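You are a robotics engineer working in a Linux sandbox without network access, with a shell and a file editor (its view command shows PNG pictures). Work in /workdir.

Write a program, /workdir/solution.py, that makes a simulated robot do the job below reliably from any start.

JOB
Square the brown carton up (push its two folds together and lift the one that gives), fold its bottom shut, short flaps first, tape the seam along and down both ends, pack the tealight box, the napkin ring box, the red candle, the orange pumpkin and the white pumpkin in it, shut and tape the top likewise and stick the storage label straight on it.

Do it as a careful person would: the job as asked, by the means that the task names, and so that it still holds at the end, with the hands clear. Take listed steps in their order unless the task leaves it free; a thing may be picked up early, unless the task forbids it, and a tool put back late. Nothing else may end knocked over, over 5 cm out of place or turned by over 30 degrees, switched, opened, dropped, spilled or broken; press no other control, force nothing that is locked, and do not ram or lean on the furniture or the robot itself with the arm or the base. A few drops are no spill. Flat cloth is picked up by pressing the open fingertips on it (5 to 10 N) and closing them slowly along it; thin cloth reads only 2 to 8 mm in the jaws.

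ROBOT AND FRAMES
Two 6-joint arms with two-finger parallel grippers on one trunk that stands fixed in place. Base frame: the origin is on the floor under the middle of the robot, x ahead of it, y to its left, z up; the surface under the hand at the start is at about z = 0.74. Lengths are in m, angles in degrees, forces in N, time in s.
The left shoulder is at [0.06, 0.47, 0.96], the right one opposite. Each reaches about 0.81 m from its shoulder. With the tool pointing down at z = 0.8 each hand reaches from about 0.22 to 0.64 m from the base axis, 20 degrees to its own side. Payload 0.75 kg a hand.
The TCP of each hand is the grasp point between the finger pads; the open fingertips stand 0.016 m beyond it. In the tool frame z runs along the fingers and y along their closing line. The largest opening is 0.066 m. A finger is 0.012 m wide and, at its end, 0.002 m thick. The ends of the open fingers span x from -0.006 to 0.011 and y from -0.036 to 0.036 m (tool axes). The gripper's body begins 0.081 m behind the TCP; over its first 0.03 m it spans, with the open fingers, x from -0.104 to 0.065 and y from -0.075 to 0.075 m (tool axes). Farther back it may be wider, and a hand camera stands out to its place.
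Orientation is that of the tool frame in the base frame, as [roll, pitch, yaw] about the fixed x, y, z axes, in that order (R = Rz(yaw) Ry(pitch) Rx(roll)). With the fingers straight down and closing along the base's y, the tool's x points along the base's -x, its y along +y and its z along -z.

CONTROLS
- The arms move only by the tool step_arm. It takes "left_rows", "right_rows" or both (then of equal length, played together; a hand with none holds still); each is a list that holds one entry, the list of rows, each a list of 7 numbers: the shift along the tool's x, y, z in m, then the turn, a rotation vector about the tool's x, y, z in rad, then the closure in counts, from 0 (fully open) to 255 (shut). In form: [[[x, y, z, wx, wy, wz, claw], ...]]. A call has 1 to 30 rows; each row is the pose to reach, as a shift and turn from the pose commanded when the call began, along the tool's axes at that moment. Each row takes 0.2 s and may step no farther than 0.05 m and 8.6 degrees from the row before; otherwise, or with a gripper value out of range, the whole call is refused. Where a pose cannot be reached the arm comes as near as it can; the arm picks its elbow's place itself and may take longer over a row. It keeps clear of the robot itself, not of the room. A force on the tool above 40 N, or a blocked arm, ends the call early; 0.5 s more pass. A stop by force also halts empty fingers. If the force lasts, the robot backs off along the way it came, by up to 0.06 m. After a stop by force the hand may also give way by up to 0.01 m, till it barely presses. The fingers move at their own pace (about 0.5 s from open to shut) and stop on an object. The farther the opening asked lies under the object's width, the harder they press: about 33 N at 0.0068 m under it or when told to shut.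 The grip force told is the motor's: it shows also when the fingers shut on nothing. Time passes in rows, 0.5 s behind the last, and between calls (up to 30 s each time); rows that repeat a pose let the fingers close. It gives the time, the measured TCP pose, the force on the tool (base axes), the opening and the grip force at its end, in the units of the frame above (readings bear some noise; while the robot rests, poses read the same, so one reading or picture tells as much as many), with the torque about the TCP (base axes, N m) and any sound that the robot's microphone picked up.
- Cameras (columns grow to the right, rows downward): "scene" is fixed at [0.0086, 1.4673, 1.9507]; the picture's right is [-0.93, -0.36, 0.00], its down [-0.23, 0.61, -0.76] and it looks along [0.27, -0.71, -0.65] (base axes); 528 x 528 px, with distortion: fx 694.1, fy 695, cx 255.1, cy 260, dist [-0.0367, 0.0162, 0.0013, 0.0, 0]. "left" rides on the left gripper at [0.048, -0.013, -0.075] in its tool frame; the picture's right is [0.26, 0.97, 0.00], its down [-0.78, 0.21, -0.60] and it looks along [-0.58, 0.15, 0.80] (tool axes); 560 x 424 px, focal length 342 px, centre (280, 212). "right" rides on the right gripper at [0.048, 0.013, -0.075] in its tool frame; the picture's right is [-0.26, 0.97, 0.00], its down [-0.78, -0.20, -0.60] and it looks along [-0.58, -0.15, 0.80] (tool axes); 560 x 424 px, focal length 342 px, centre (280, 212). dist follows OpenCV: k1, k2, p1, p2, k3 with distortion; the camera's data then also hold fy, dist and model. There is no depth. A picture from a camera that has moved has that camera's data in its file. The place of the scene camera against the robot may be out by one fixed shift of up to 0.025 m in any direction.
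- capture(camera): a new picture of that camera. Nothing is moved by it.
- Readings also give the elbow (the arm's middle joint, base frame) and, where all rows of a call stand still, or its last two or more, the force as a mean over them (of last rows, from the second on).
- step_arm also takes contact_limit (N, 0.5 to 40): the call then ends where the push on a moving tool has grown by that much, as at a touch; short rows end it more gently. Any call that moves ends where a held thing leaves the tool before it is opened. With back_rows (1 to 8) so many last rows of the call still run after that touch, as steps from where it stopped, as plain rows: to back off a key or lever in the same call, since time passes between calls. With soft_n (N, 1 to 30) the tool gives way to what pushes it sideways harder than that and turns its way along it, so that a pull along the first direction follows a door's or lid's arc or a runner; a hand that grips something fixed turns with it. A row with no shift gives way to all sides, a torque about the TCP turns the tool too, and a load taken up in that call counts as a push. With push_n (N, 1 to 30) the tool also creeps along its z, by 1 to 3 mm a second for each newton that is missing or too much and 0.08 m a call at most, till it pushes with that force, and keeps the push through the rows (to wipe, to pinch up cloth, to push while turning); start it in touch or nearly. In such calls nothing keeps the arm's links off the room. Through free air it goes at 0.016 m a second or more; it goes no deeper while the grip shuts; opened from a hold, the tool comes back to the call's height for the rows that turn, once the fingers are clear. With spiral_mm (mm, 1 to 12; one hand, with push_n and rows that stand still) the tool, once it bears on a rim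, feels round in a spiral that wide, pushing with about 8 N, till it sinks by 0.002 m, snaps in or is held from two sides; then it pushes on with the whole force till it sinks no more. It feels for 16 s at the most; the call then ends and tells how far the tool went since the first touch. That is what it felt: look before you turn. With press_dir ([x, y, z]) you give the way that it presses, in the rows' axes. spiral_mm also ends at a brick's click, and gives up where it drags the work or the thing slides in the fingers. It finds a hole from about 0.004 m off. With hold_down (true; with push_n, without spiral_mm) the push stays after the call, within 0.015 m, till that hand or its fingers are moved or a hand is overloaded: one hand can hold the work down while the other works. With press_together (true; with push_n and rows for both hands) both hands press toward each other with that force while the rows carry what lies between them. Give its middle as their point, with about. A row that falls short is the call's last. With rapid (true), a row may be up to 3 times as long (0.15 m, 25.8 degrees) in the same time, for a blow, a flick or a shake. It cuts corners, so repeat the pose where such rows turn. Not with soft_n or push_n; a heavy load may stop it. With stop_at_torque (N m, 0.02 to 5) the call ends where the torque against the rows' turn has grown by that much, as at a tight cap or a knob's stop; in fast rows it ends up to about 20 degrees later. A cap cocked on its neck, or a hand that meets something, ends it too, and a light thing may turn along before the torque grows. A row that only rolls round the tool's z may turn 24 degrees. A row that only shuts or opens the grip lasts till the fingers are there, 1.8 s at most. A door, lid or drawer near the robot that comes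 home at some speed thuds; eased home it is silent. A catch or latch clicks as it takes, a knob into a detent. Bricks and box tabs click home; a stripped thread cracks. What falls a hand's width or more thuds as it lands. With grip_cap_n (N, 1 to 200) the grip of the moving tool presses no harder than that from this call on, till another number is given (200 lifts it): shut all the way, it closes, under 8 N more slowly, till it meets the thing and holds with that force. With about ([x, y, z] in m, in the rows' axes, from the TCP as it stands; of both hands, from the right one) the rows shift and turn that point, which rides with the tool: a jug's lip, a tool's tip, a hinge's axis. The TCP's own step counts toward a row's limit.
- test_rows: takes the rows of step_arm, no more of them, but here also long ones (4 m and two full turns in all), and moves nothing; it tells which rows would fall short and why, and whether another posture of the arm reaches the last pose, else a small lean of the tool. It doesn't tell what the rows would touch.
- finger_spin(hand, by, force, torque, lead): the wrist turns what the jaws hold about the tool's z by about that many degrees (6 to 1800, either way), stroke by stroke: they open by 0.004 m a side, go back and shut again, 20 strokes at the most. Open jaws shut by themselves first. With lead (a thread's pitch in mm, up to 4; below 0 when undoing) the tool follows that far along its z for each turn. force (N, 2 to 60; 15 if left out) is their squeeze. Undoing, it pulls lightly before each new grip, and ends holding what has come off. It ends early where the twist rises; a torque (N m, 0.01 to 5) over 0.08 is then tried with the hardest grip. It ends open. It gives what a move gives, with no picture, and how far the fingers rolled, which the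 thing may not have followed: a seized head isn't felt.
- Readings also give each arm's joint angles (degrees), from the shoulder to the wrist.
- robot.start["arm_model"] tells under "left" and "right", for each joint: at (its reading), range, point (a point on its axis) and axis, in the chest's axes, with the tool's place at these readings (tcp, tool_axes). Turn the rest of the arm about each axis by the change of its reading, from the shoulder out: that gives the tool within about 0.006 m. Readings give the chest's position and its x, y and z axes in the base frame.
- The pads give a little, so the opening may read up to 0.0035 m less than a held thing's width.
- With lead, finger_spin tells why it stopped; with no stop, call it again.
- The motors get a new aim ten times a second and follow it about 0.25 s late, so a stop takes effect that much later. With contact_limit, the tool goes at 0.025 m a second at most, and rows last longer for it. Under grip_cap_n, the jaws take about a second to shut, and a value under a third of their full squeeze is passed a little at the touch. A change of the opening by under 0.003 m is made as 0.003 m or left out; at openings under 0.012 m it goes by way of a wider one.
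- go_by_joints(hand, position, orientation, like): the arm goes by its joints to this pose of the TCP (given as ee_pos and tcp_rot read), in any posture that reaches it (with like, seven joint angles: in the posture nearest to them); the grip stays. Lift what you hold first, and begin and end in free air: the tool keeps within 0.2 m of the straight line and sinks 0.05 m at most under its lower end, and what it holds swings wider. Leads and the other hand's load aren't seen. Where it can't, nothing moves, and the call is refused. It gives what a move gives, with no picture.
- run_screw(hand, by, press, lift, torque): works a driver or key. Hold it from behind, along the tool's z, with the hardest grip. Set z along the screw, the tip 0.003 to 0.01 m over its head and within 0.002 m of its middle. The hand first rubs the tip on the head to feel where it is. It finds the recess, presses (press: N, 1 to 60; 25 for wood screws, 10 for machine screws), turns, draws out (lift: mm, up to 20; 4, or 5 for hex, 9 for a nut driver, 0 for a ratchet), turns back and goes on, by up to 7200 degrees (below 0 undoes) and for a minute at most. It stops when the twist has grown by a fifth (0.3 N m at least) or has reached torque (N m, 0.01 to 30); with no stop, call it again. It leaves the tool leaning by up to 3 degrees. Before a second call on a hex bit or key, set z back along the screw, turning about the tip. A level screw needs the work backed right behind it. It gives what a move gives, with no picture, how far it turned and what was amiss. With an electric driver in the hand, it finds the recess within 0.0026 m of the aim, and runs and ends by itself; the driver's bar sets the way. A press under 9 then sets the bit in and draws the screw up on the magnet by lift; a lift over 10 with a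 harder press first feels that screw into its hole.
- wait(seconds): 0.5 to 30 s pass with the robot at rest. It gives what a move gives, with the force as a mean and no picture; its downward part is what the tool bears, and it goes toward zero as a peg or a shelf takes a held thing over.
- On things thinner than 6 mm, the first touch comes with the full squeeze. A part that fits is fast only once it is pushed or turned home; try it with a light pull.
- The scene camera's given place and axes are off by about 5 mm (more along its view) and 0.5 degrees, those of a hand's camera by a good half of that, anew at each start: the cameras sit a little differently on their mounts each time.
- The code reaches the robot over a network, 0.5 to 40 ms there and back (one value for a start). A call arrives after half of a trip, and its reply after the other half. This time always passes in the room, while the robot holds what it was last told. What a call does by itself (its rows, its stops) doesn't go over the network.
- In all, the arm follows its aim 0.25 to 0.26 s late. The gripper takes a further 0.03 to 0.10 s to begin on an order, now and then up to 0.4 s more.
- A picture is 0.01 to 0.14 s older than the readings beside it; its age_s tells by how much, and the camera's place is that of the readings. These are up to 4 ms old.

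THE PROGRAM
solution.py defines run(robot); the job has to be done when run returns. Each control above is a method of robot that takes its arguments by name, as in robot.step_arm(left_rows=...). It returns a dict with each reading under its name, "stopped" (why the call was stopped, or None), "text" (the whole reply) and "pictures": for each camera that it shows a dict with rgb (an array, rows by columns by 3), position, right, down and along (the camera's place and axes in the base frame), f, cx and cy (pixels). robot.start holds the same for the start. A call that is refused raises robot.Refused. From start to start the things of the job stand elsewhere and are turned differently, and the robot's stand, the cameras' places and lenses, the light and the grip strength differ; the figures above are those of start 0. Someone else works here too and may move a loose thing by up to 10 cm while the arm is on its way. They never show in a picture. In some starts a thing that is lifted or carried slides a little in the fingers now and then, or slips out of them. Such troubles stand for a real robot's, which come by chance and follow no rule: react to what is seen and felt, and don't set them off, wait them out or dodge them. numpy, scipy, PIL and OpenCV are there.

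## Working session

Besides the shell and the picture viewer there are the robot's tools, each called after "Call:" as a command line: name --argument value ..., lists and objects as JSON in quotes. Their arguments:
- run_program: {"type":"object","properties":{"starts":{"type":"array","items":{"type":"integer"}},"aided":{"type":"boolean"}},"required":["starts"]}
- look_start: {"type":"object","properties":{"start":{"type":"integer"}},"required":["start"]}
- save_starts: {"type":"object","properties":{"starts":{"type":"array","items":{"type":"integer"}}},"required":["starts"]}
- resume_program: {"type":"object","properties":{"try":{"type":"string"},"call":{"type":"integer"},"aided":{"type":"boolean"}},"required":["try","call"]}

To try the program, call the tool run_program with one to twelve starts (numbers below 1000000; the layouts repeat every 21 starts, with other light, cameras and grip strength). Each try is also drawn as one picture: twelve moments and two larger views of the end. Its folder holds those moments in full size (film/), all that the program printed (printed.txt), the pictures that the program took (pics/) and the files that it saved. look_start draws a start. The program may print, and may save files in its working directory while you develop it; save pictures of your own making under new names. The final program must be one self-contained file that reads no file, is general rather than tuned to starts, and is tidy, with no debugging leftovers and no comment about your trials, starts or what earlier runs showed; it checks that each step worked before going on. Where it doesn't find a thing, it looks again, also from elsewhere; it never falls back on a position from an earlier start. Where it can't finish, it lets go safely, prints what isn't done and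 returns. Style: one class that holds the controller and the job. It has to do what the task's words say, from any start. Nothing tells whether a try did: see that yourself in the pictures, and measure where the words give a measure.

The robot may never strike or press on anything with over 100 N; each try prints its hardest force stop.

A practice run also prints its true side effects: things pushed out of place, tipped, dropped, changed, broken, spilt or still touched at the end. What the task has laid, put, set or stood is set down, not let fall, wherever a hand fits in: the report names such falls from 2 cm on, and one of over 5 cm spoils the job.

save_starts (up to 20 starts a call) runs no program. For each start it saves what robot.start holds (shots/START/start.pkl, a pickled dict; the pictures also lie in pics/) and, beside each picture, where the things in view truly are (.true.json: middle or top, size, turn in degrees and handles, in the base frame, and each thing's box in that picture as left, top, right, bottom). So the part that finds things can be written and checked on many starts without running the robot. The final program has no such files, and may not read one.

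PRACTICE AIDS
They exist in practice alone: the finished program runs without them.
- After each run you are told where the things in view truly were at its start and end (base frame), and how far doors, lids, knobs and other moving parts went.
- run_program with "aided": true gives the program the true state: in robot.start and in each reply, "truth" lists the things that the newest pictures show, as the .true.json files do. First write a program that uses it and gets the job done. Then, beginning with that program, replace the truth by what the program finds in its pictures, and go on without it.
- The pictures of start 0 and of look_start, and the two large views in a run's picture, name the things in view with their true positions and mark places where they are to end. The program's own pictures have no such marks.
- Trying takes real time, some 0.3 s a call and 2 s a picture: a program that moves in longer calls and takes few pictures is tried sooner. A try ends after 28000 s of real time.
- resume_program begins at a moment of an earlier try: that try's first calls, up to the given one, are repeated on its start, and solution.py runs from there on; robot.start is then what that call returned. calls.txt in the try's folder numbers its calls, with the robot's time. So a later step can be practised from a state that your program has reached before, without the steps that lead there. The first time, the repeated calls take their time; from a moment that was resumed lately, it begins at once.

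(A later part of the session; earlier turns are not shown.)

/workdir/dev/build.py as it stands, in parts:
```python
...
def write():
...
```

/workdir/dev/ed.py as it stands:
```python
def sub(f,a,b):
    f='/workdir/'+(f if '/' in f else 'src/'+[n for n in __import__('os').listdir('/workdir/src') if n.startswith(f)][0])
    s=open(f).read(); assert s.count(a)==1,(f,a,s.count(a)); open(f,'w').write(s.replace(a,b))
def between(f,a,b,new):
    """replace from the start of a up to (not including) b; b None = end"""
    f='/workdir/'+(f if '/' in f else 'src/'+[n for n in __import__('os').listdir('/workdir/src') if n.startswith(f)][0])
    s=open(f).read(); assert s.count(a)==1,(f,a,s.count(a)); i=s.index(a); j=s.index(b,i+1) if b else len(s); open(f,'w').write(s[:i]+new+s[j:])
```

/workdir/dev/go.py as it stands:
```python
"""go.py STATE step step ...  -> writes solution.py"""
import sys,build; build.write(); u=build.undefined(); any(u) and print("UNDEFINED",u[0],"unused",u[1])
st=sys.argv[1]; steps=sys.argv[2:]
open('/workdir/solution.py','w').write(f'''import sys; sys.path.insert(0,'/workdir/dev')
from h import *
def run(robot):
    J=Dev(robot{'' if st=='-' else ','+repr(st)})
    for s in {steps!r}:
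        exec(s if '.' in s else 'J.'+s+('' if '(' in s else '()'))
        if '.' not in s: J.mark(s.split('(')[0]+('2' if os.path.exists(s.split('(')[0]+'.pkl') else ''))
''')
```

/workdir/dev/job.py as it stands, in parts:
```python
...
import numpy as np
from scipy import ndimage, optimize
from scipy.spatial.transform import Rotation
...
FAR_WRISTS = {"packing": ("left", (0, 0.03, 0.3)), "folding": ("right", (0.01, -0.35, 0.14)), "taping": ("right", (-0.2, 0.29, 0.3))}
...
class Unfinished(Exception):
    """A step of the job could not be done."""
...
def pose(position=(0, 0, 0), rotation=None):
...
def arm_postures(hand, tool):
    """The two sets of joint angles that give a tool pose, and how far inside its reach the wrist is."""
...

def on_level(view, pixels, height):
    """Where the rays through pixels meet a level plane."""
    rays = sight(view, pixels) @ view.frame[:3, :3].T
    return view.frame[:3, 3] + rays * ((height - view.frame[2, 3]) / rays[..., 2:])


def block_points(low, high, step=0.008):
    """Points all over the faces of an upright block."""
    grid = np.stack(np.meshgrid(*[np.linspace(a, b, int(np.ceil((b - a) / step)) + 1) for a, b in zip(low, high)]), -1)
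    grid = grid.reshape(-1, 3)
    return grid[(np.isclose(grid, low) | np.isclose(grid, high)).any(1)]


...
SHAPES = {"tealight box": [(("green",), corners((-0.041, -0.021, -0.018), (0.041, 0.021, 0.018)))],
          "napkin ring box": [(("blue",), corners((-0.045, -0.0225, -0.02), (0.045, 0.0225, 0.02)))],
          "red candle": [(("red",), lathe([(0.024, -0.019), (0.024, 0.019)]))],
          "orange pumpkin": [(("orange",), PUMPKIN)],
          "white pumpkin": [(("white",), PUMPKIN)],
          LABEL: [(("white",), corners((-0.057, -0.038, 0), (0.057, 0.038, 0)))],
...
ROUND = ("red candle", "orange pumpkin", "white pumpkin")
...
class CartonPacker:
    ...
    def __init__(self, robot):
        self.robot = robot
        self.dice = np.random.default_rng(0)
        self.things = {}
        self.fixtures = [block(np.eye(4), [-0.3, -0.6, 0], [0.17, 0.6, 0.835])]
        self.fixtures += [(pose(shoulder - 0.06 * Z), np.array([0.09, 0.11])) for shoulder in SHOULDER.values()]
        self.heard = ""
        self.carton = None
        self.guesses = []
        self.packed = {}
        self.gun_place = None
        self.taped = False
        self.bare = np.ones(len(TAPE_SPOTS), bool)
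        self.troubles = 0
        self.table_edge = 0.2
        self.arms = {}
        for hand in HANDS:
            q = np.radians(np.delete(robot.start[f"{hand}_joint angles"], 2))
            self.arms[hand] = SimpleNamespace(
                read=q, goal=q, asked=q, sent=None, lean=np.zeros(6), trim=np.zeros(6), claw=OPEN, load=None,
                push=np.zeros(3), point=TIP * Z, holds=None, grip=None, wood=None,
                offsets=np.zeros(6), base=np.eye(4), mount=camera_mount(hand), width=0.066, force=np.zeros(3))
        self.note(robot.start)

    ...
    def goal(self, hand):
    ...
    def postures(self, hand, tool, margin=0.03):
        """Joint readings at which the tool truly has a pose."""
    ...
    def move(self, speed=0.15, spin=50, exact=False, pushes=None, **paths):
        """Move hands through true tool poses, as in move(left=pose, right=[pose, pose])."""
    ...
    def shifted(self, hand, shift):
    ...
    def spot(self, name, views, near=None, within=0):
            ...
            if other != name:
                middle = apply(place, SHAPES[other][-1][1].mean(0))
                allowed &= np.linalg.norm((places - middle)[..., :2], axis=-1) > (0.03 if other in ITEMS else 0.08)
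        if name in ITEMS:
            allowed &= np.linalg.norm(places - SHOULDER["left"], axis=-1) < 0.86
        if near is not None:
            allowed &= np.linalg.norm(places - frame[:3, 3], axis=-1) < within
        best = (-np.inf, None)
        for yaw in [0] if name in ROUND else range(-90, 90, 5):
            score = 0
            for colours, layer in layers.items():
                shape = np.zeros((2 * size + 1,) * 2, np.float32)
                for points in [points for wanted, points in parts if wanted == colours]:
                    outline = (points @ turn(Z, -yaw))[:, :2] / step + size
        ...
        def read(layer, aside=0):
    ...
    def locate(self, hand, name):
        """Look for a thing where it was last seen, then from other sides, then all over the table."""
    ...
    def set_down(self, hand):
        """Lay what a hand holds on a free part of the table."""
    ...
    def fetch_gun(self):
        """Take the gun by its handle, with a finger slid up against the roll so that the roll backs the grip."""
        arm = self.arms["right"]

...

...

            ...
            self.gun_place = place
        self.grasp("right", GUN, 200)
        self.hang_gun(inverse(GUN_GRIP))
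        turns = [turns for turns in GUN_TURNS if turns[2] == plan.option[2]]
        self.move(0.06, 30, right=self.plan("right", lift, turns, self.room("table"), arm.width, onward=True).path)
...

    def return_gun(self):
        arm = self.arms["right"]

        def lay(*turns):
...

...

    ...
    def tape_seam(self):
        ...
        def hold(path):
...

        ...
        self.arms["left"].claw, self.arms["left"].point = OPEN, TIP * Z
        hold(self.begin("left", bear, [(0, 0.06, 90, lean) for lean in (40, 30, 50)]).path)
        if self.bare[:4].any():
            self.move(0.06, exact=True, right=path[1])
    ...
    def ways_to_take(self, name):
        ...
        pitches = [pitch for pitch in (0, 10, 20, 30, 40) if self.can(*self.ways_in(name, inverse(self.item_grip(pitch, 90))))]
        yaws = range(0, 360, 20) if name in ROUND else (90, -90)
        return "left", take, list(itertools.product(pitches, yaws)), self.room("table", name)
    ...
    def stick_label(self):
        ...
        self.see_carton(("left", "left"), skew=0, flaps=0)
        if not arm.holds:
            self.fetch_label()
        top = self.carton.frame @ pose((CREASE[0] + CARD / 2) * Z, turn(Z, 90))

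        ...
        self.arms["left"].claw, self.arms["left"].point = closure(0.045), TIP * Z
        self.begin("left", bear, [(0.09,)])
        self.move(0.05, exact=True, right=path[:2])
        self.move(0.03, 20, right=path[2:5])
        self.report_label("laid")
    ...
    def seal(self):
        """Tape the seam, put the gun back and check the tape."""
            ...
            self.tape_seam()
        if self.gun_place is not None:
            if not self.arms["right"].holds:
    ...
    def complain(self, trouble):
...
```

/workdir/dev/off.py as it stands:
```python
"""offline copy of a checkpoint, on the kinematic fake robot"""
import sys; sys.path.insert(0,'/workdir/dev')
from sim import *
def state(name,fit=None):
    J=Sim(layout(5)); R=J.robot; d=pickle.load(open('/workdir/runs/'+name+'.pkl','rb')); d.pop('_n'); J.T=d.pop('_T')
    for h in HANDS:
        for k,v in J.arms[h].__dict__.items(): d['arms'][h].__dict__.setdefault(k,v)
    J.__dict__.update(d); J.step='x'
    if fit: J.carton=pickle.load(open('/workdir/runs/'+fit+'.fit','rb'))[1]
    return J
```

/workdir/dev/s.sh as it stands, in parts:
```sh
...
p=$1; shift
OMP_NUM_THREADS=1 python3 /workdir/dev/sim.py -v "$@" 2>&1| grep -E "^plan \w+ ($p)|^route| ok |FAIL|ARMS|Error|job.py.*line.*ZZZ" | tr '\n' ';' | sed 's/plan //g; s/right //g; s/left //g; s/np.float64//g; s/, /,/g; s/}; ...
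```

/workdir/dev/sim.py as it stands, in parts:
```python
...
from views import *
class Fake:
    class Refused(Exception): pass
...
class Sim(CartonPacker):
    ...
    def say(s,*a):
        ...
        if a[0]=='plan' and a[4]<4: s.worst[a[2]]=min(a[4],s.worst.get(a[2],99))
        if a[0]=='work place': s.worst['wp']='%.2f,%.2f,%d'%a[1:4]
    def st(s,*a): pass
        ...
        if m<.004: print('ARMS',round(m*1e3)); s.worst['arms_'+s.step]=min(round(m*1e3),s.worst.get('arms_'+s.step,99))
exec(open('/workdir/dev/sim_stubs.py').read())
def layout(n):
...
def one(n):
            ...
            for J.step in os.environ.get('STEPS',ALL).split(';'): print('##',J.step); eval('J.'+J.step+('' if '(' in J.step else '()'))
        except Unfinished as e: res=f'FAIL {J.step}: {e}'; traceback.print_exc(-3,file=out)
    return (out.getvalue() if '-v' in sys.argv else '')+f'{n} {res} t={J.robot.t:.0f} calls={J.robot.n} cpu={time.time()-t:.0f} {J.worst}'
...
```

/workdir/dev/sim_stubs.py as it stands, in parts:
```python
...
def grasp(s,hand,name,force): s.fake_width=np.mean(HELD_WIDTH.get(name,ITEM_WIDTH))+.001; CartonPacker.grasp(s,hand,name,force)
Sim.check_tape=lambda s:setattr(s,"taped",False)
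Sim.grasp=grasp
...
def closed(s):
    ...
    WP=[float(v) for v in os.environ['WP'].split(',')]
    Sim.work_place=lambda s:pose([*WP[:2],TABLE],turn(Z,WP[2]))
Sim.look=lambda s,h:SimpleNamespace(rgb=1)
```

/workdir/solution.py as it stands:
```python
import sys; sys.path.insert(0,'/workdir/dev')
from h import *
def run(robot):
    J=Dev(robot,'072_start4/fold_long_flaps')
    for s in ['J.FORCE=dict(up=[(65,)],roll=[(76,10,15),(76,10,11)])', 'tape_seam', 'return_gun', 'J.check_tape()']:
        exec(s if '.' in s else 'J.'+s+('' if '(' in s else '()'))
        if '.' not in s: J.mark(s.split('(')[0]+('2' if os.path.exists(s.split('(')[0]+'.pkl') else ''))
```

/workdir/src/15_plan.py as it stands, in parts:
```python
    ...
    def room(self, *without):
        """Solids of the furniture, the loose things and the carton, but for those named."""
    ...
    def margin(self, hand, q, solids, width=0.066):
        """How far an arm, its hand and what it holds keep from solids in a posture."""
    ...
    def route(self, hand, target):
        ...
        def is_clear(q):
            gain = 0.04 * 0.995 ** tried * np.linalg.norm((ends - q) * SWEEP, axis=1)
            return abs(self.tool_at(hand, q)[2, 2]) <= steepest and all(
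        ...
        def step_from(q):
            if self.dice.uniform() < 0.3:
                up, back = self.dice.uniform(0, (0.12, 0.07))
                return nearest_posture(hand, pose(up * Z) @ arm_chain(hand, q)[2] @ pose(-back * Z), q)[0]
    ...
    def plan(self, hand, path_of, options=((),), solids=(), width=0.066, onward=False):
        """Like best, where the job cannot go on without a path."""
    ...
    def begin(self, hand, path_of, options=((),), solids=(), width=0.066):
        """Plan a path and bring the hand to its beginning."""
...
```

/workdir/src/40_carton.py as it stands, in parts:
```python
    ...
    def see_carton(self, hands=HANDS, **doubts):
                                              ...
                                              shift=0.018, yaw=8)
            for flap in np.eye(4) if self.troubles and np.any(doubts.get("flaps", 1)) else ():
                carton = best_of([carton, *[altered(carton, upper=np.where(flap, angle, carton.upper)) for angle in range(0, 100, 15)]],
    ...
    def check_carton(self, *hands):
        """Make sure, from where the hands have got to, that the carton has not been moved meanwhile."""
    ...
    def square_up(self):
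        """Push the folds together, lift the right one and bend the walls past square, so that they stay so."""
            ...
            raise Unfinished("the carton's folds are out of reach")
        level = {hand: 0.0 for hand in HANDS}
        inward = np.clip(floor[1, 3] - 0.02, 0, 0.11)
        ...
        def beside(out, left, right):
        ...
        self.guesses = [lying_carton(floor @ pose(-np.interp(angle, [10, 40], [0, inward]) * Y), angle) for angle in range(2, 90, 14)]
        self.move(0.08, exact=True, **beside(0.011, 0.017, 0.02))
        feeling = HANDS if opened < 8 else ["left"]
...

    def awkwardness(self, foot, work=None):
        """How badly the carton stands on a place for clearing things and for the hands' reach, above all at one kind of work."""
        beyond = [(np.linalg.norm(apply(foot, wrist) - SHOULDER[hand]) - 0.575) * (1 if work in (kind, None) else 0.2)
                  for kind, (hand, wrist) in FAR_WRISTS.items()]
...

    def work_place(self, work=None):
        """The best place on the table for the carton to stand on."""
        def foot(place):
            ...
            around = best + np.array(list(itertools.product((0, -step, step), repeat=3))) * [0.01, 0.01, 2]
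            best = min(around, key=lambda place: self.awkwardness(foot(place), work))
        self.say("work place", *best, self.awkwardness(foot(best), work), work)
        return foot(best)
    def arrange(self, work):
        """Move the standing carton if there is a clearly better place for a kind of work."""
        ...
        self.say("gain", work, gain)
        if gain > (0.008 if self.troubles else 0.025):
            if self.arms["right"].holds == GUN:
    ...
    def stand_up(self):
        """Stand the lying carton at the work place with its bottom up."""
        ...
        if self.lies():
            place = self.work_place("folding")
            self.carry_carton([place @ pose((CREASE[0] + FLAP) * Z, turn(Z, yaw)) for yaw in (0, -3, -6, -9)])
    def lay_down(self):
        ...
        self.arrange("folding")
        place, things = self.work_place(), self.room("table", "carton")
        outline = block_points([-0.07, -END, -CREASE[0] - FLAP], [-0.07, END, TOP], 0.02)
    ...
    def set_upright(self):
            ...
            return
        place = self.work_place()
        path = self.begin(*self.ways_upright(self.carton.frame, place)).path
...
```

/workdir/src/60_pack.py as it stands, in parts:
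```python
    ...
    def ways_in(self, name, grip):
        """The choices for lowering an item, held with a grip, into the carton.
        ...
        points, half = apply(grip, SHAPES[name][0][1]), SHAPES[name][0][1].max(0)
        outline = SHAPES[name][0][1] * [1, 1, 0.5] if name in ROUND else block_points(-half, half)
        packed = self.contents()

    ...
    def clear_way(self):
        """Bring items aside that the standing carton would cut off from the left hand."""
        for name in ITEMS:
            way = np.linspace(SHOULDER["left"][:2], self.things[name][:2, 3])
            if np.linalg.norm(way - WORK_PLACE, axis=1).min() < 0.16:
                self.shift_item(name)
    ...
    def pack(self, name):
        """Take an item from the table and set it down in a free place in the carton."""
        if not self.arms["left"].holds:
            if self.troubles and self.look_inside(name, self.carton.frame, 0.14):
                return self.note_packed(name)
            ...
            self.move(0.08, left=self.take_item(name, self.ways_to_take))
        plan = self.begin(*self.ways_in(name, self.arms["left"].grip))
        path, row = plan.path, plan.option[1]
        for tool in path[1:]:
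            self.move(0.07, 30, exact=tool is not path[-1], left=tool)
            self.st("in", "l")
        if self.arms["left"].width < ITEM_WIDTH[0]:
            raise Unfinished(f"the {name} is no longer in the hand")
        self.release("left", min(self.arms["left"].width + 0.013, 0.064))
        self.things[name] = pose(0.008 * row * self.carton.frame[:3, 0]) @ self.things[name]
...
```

```bash
cd /workdir && cat > /tmp/e.py <<'E'
import sys; sys.path.insert(0,'/workdir/dev')
from ed import *
sub('40','level = {hand: 0.0 for hand in HANDS}','level = {hand: 0.003 for hand in HANDS}')
sub('40','beside(0.011, 0.017, 0.02)','beside(0.011, 0.014, 0.017)')
sub('30','[0] if name in ROUND else range(-90, 90, 5)','[0] if name in ROUND else range(-90, 270 if name == GUN else 90, 5)')
sub('50','"""Take the gun by its handle, with a finger slid up against the roll so that the roll backs the grip."""','"""Take the gun by its handle, with the fingers slid right up to the roll, where its weight twists it least."""')
sub('50','''        self.grasp("right", GUN, 200)
''','''        self.grasp("right", GUN, 200)
        self.gun_out = True
''')
sub('50','''    def return_gun(self):
''','''    def return_gun(self):
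        """Lay the gun where it was first taken from."""
''')
sub('50','''        self.gun_place = None
''','''        self.locate("right", GUN)
        self.say("gun back", gap(self.things[GUN] @ pose(GUN_MIDDLE), self.gun_place @ pose(GUN_MIDDLE)))
        if np.greater(gap(self.things[GUN] @ pose(GUN_MIDDLE), self.gun_place @ pose(GUN_MIDDLE)), (0.025, 15)).any():
            raise Unfinished("the tape gun is not back in its place")
        self.gun_out = False
''')
sub('10','''        self.gun_place = None
''','''        self.gun_place = None
        self.gun_out = False
''')
sub('90','if self.gun_place is not None:','if self.gun_out:')
sub('60','''        """Bring items aside that the standing carton would cut off from the left hand."""
''','''        """Bring items aside that the standing carton would cut off from the left hand."""
        if self.arms["left"].holds:
            self.set_down("left")
''')
between('60','        if not self.arms["left"].holds:\n            if self.troubles','            if self.troubles','''        arm = self.arms["left"]
        if arm.holds and (self.troubles > 1 or not self.can(*self.ways_in(name, arm.grip))):
            self.set_down("left")
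        if not arm.holds:
''')
sub('60','self.ways_in(name, self.arms["left"].grip)','self.ways_in(name, arm.grip)')
sub('60','if self.arms["left"].width < ITEM','if arm.width < ITEM')
sub('60','min(self.arms["left"].width + 0.013','min(arm.width + 0.013')
sub('60','''        path, row = plan.path, plan.option[1]
''','''        path, row = plan.path, plan.option[1]
        self.check_carton("left")
''')
sub('50','''        hold(self.begin("left", bear, [(0, 0.06, 90, lean) for lean in (40, 30, 50)]).path)
''','''        straddle = self.begin("left", bear, [(0, 0.06, 90, lean) for lean in (40, 30, 50)]).path
        self.check_carton("left")
        hold(straddle)
''')
sub('70','''        self.begin("left", bear, [(0.09,)])
''','''        self.begin("left", bear, [(0.09,)])
        self.check_carton("left")
''')
sub('70','''        if not arm.holds:
''','''        if not arm.holds:
            self.arrange("folding")
''')
sub('dev/sim_stubs.py','Sim.check_tape=','Sim.check_carton=lambda *a:0\nSim.check_tape=')
sub('dev/sim_stubs.py',"Sim.work_place=lambda s:","Sim.work_place=lambda s,*a:")
sub('dev/sim.py',"s.worst['wp']='%.2f,%.2f,%d'%a[1:4]","s.worst[str(a[5])[0]]='%.0f,%.0f,%d'%(a[1]*100,a[2]*100,a[3])\n        if a[0]=='gain' and a[2]>.015: s.worst['g']=s.worst.get('g','')+' %s%.0f'%(a[1][0],a[2]*1e3)")
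E
python3 /tmp/e.py; cat src/20_calib.py | sed -n 1,45p; cd dev; python3 go.py - 'J.work()'; time OMP_NUM_THREADS=1 python3 sim.py | sed "s/'//g"
```

```text
    # ---------------------------------------------------------------- cameras and calibration

    def look(self, hand):
        """A picture from a hand's camera, with the camera's true pose."""
        shot = self.robot.capture(camera=hand)["pictures"][hand]
        arm = self.arms[hand]
        told = pose(shot["position"], aim(shot["along"], shot["down"])) @ inverse(camera_mount(hand))
        q = nearest_posture(hand, told, arm.read)[0]
        view = SimpleNamespace(hand=hand, q=q if np.abs(q - arm.read).max() < 0.03 else arm.read,
                               rgb=np.asarray(shot["rgb"], np.uint8), f=shot["f"], tints=None,
                               centre=np.array([shot["cx"], shot["cy"]]) - 0.5)
        view.frame = self.tool_at(hand, view.q) @ arm.mount
        view.clear = self.past_arms(view, self.tool_at(hand, view.q), arm.width, self.arm_solids(OTHER[hand])[:9])
        return view

    @staticmethod
    def past_arms(view, tool, width, solids):
        """The part of a hand's picture that its own fingers and some solids leave free."""
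        fingers = finger_points(width)
        bodies = [apply(tool, fingers[side * fingers[:, 1] >= 0]) for side in (-1, 1)]
        bodies += [apply(frame, block_points(-half, half, 0.05)) for frame, half in solids]
        covered = np.zeros(view.rgb.shape[:2], np.uint8)
        for pixels, depth in [project(view, points) for points in bodies]:
            if (depth > 0.012).any():
                cv2.fillConvexPoly(covered, cv2.convexHull(pixels[depth > 0.012].astype(np.int32)), 1)
        return cv2.dilate(covered, np.ones((19, 19))) == 0

    def spots(self, view):
        """Rays to the distinct spots of a view and their looks, both as pictured and as if seen from above."""
        sift = cv2.SIFT_create(700, contrastThreshold=0.01, enable_precise_upscale=True)
        above, places = self.top_view([view], pose([0.55, 0.0, TABLE + 0.03]), (0.4, 0.65), 0.001)
        rays, looks = [], []
        for picture, clear in ((np.log(view.rgb + 6.0), view.clear), (above, above[..., 0] > 1)):
            grey = np.clip(130 + 70 * (picture.mean(-1) - picture[clear].mean()), 0, 255).astype(np.uint8)
            keys, marks = sift.detectAndCompute(grey, cv2.erode(clear.astype(np.uint8), np.ones((13, 13))))
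            if keys:
                pixels = np.array([key.pt for key in keys])
                if picture is above:
                    pixels = project(view, places[0, 0] + 0.001 * pixels @ [X, Y])[0]
                rays.append(sight(view, pixels))
                looks.append(np.sqrt(marks / marks.sum(1, keepdims=True)))
        return np.vstack(rays), np.vstack(looks)

    @staticmethod
    def tie_points(views, spots, slack):
UNDEFINED [] unused ['on_level', 'optimize']
5 FAIL pack_all: the left hand has no room for its lower t=486 calls=243 cpu=25 {f: 38,-4,35, t: 38,-4,35, twist: 0.42, N: 38,-4,36, p: 38,-3,36}
0 FAIL seal: the right hand cannot reach [0.242 0.231 0.911] t=809 calls=416 cpu=38 {f: 39,-2,35, t: 39,-2,35, lift: 2, twist: 0.43, lay: 2, N: 39,-2,35, p: 39,-2,35, lower: -1}
2 FAIL pack_all: the left hand has no room for its lower t=502 calls=250 cpu=20 {f: 43,-6,31, t: 43,-6,33, twist: 0.43, N: 40,-4,35, p: 42,-2,42}
4 FAIL pack_all: the left hand has no room for its lower t=463 calls=233 cpu=23 {f: 38,-2,35, t: 38,-2,35, twist: 0.41, N: 38,-2,35, p: 38,-2,35}
7 FAIL pack_all: the left hand has no room for its lower t=483 calls=243 cpu=28 {f: 38,-2,35, t: 38,-2,35, twist: 0.4, N: 38,-2,35, p: 38,-2,35}
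8 FAIL seal: the right hand cannot reach [0.242 0.218 0.909] t=834 calls=428 cpu=53 {slide: -1, f: 38,-2,35, t: 38,-2,35, twist: 0.43, N: 37,-5,30, p: 37,-3,35, lower: -2}
9 FAIL pack_all: the left hand has no room for its lower t=482 calls=241 cpu=31 {f: 38,-2,35, t: 38,-2,35, twist: 0.42, N: 38,-2,35, p: 38,-2,35}
13 FAIL seal: the right hand cannot reach [0.227 0.232 0.911] t=809 calls=418 cpu=40 {f: 38,-2,35, t: 38,-2,35, twist: 0.43, N: 38,-2,35, p: 38,-2,35, lower: -1}
16 FAIL fold_short_flaps: the left arm finds no free way t=96 calls=47 cpu=31 {f: 36,6,36}
18 ok t=937 calls=466 cpu=45 {f: 38,-2,35, t: 38,-2,35, twist: 0.43, N: 36,-5,33, p: 38,-2,35, lower: -1}
20 FAIL pack_all: the left hand has no room for its lower t=462 calls=233 cpu=21 {f: 38,-2,35, t: 38,-2,35, twist: 0.42, N: 38,-2,35, p: 38,-2,35}/workdir/dev/job.py:532: UserWarning: Gimbal lock detected. Setting third angle to zero since it is not possible to uniquely determine all angles.
  reply = self.note(self.robot.step_arm(**rows, rapid=True, **options))
/workdir/dev/job.py:532: UserWarning: Gimbal lock detected. Setting third angle to zero since it is not possible to uniquely determine all angles.
  reply = self.note(self.robot.step_arm(**rows, rapid=True, **options))

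real	3m10.064s
user	5m53.132s
sys	0m0.212s
```

```bash
cd /workdir && cat > /tmp/e.py <<'E'
import sys; sys.path.insert(0,'/workdir/dev')
from ed import *
sub('60','''        outline = SHAPES[name][0][1] * [1, 1, 0.5] if name in ROUND else block_points(-half, half)
''','''        outline = [point * [1, 1, 0] for point in block_points(-half, half) if name not in ROUND or np.hypot(*point[:2]) < half[0] + 0.001]
''')
sub('40','def awkwardness(self, foot, work=None):','def awkwardness(self, foot, *works):')
sub('40','above all at one kind of work','above all at some kinds of work')
sub('40','(1 if work in (kind, None) else 0.2)','(1 if kind in works else 0.1)')
sub('40','def work_place(self, work=None):','def work_place(self, *works):')
sub('40','key=lambda place: self.awkwardness(foot(place), work))','key=lambda place: self.awkwardness(foot(place), *works))')
sub('40','self.awkwardness(foot(best), work), work)','self.awkwardness(foot(best), *works), "".join(w[0] for w in works))')
sub('40','self.work_place("folding")','self.work_place("folding", "taping")')
sub('40','place, things = self.work_place(),','place, things = self.work_place(*FAR_WRISTS),')
sub('40','place = self.work_place()','place = self.work_place(*FAR_WRISTS)')
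sub('dev/sim.py',"if a[0]=='work place': s.worst[str(a[5])[0]]","if a[0]=='work place' and len(a[5])>1: s.worst[a[5]]")
sub('dev/sim.py',"class Fake:","import warnings; warnings.simplefilter('ignore')\nclass Fake:")
sub('dev/sim.py',"traceback.print_exc(-3,file=out)","res+=' @'+' '.join(f'{f.name}:{f.lineno}' for f in traceback.extract_tb(e.__traceback__)[2:5])")
E
python3 /tmp/e.py; cd dev; python3 build.py; STEPS='closed;seal' python3 sim.py -v 13 | tail -8 | cut -c1-200; Q=1 STEPS='clear_way;square_up;stand_up;fold_short_flaps;lay_down;set_upright' python3 sim.py -v 16 | tail -12| cut -c1-200
```

```text
plan right lift [68, -30, 0] 20
plan right up [76] 33
plan right roll [80, 15, 15] 19
plan left bear [0, 0.06, 90, 30] 50
rips [-100. -100.  -94.  -88.  -82.  -76.  -70.  -64.  -58.  -52.  -46.  -40.  -34.  -28.  -22.  -16.  -10.]
plan left bear [0.06, 0.05, 30, 50] 18
rips [-10. -10.  -4.   2.   8.  14.  20.  26.  32.  38.  44.  50.  56.  62.  68.  74.  80.  86.  92.  98. 104.]
13 FAIL seal: the right hand cannot reach [0.232 0.232 0.911] @seal:2078 tape_seam:1743 move:584 t=129 calls=84 cpu=5 {'twist': 0.42}
plan left fold ['left', 82] 50 [  17  -24  128 -103  -45  -78] [ 48 -18 161 -11 -46   7]
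plan right fold ['right', 82] 50 [  28   12   86 -115  -89 -150] [  24   49   58 -101  -97   72]
## lay_down
work place 0.36 0.06 35.0 0.009 f
gain folding 0.001
work place 0.345 0.025 41.0 0.039 pft
plan left clamp ['left', 0.035, -75, 9] 7 [ 42 -14 100  -9  67 -99] [ 25  36 153 140  99 -81]
plan right clamp ['right', 0.035, 90, -5] 5 [  34   12   78 -151  -94  142] [ 25  68  50 -92 -93 153]
## set_upright
work place 0.345 0.025 41.0 0.039 pft
plan left pinch [0, 30, -1] 50 [  43  -25  129   12   23 -156] [ 22  68  42  82 110 -21]
16 ok t=223 calls=103 cpu=62 {'ft': '34,3,41', 'g': ' f27', 'pft': '34,3,41'}
```

```bash
cd /workdir && sed -n 1743p dev/job.py; cat > /tmp/q.py <<'E'
import sys; sys.path.insert(0,'/workdir/dev')
from off import *
J=Sim(layout(13)); J.say=lambda *a:0; J.step='x'; J.closed()
try: J.seal()
except Unfinished as e:
    a=J.arms['right']; print(np.degrees(a.goal).round(1),arm_postures('right',J.goal('right'))[1], [np.degrees(q).round() for q in arm_postures('right',J.shifted('right',.012*J.carton.frame[:3,1]))[0]])
E
python3 /tmp/q.py
```

```text
            self.move(0.04, right=self.shifted("right", 0.012 * box[:3, 1]))
[  88.6   66.8   34.5  101.6  -56.2 -154.4] 0.012410232059342663 [array([ 89.,  73.,  22., -74.,  58.,  19.]), array([  89.,   73.,   22.,  106.,  -58., -161.])]
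```

```bash
cd /workdir && cat > /tmp/e.py <<'E'
import sys; sys.path.insert(0,'/workdir/dev')
from ed import *
sub('50','''            self.move(0.04, right=self.shifted("right", 0.012 * box[:3, 1]))
''','''            clear = [self.shifted("right", far * box[:3, 1]) for far in (0, 0.004, 0.008, 0.012)]
            self.move(0.04, right=[tool for tool in clear if self.postures("right", tool, 0.01)])
''')
E
python3 /tmp/e.py; cat > /tmp/q.py <<'E'
import sys; sys.path.insert(0,'/workdir/dev')
import build; build.write()
from off import *
J=Sim(layout(16)); J.say=lambda *a:0; J.step='x'; J.clear_way(); J.square_up(); J.stand_up()
a=J.arms['left']; q=a.goal; print(np.degrees(q).round(), J.goal('left').round(2))
high=q.copy(); high[1:3]=np.radians([-25,80])
S=J.room()
for t in np.linspace(0,1,11)**2:
    p=q+(high-q)*t; print(round(t,2),[round(J.margin('left',p,[s] if s else [])*1e3) for s in [None]+S[:4]],round(J.margin('left',p,S[4:])*1e3))
E
python3 /tmp/q.py
```

```text
[ 59.  23. 157.   4. -82.  30.] [[-0.48  0.67  0.56  0.26]
 [-0.19  0.55 -0.82  0.16]
 [-0.86 -0.5  -0.14  0.89]
 [ 0.    0.    0.    1.  ]]
0.0 [50, 50, 9, 35, 50] 19
0.01 [50, 50, 14, 38, 50] 14
0.04 [50, 50, 28, 46, 50] -1
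0.09 [50, 50, 40, 50, 50] -2
0.16 [50, 50, 50, 50, 50] -2
0.25 [50, 50, 50, 50, 50] -1
0.36 [50, 50, 50, 50, 50] 25
0.49 [50, 50, 50, 50, 50] 50
0.64 [50, 50, 50, 50, 50] 50
0.81 [50, 50, 50, 50, 50] 50
1.0 [50, 50, 50, 50, 50] 50
```

```bash
cd /workdir && cat > /tmp/e.py <<'E'
import sys; sys.path.insert(0,'/workdir/dev')
from ed import *
sub('15','up, back = self.dice.uniform(0, (0.12, 0.07))','up, back = self.dice.uniform(0, 0.16), self.dice.uniform(0, 0.07) * self.dice.integers(2)')
sub('15','0.995 ** tried','0.99 ** tried')
E
python3 /tmp/e.py; cd dev; python3 build.py; time OMP_NUM_THREADS=1 python3 sim.py -v > /tmp/sim.txt;  grep -E "^route| ok t|FAIL" /tmp/sim.txt | sed "s/'//g"
```

```text
5 ok t=945 calls=477 cpu=57 {ft: 38,-4,35, twist: 0.42, pft: 38,-4,36, lower: -1}
0 ok t=919 calls=464 cpu=50 {ft: 39,-2,35, lift: 2, twist: 0.42, lay: 2, pft: 39,-2,35, lower: -1}
2 FAIL pack_all: the left hand has no reach for its take @pack_all:16 pack:1968 take_item:1910 t=605 calls=304 cpu=28 {ft: 43,-6,31, twist: 0.42, pft: 40,-4,35, lower: 1, g:  p24 p24}
4 ok t=914 calls=465 cpu=55 {ft: 38,-3,35, twist: 0.4, pft: 38,-2,35, lower: -1}
7 ok t=954 calls=479 cpu=48 {ft: 38,-3,35, twist: 0.43, pft: 38,-2,35, lower: -1}
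8 ok t=952 calls=479 cpu=56 {slide: -1, ft: 36,-6,35, twist: 0.43, pft: 37,-5,30, lower: -2}
9 ok t=945 calls=476 cpu=51 {ft: 38,-3,35, twist: 0.42, pft: 38,-2,35, lower: -1}
13 ok t=926 calls=468 cpu=43 {ft: 38,-3,35, twist: 0.43, pft: 38,-2,35, lower: -1}
route left 102 3 [0.0095 0.05   0.05   0.05   0.05   0.05  ]
route left 558 4 [0.0144 0.05   0.05   0.05   0.05   0.05  ]
route left 167 4 [0.05   0.0084 0.05   0.05   0.05   0.05  ]
route left 106 4 [0.0012 0.05   0.05   0.05   0.05   0.05  ]
route left 205 4 [0.05   0.0029 0.05   0.0461 0.05   0.0461]
16 ok t=1028 calls=515 cpu=133 {ft: 34,3,41, g:  f27 t67 f57 p23 p23 p23 p23 p23 f23 f23, clamp: 1, twist: 0.41, pft: 34,3,41, lower: -1}
18 ok t=949 calls=470 cpu=44 {ft: 39,-4,35, pft: 36,-5,33, lower: -1, twist: 0.42}
20 ok t=927 calls=467 cpu=43 {ft: 38,-3,35, pft: 38,-2,35, lower: -1, twist: 0.42}
real	5m9.237s
user	10m1.971s
sys	0m0.216s
```

```bash
cd /workdir && cat > /tmp/e.py <<'E'
import sys; sys.path.insert(0,'/workdir/dev')
from ed import *
sub('40','else 0.025):','else 0.03):')
sub('dev/sim_stubs.py',"Sim.check_carton=","Sim.take_stock=lambda s:0\ndef complain(s,t): s.worst['T']=s.worst.get('T','')+'|'+str(t)[4:]; print('TROUBLE',t)\nSim.complain=complain\nSim.look_inside=lambda s,n,near,w:w<.1\nSim.check_carton=")
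E
python3 /tmp/e.py; cd dev; python3 go.py - 'J.work()'; time STEPS=work OMP_NUM_THREADS=1 python3 sim.py -v 2 16 > /tmp/sim.txt;  grep -E "^route| ok t|FAIL|Not done|roll|shift" /tmp/sim.txt | sed "s/'//g"
```

```text
UNDEFINED [] unused ['on_level', 'optimize']
plan right roll [80, 0, 0] 50
plan left shift [(40, 120, -22)] 50
plan left shift [(40, 120, -22), array([0.567, 0.23 , 0.76 ]), 0.002] 44
plan left shift [(0, 20, 0)] 18
plan left shift [(0, 20, 0), array([0.417, 0.26 , 0.759]), 0.002] 18
plan right roll [80, 10, 15] 21
2 ok t=1043 calls=522 cpu=47 {ft: 43,-6,31, twist: 0.42, pft: 40,-4,35, lower: -1, g:  p24 p24 p24 t44 f18, T: |left hand has no reach for its take}
plan left shift [(30, 240, 22)] 31
plan left shift [(30, 240, 22), array([0.552, 0.2  , 0.758]), 0.002] 29
route left 102 3 [0.0095 0.05   0.05   0.05   0.05   0.05  ]
plan right roll [70, 0, 0] 45
plan right roll [70, 15, 0] 22
16 ok t=927 calls=466 cpu=104 {ft: 34,3,41, g:  f27 t18 f22 p24 p24 p24 p24 p24 f25 f25, take: 1, twist: 0.43, pft: 34,3,42, clamp: 2, lower: -1}
real	1m45.226s
user	2m30.819s
sys	0m0.157s
```

```bash
cd /workdir && cat > /tmp/e.py <<'E'
import sys; sys.path.insert(0,'/workdir/dev')
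from ed import *
sub('60','''        yaws = range(0, 360, 20)''','''        if not pitches:
            raise Unfinished(f"no free place for the {name} is within reach")
        yaws = range(0, 360, 20)''')
sub('00','from scipy import ndimage, optimize','from scipy import ndimage')
between('10' if 'def on_level' in open('/workdir/src/10_ctrl.py').read() else '00','def on_level','def block_points' if 'def on_level' in open('/workdir/src/10_ctrl.py').read() else None,'')
E
python3 /tmp/e.py; cd dev; python3 go.py - 'J.work()'; grep -n -B4 "^def block_points" job.py
```

```text
236-    flat = (np.asarray(pixels, float) - view.centre) / view.f
237-    return unit(np.concatenate([flat, np.ones_like(flat[..., :1])], axis=-1))
238-
239-
240:def block_points(low, high, step=0.008):
```

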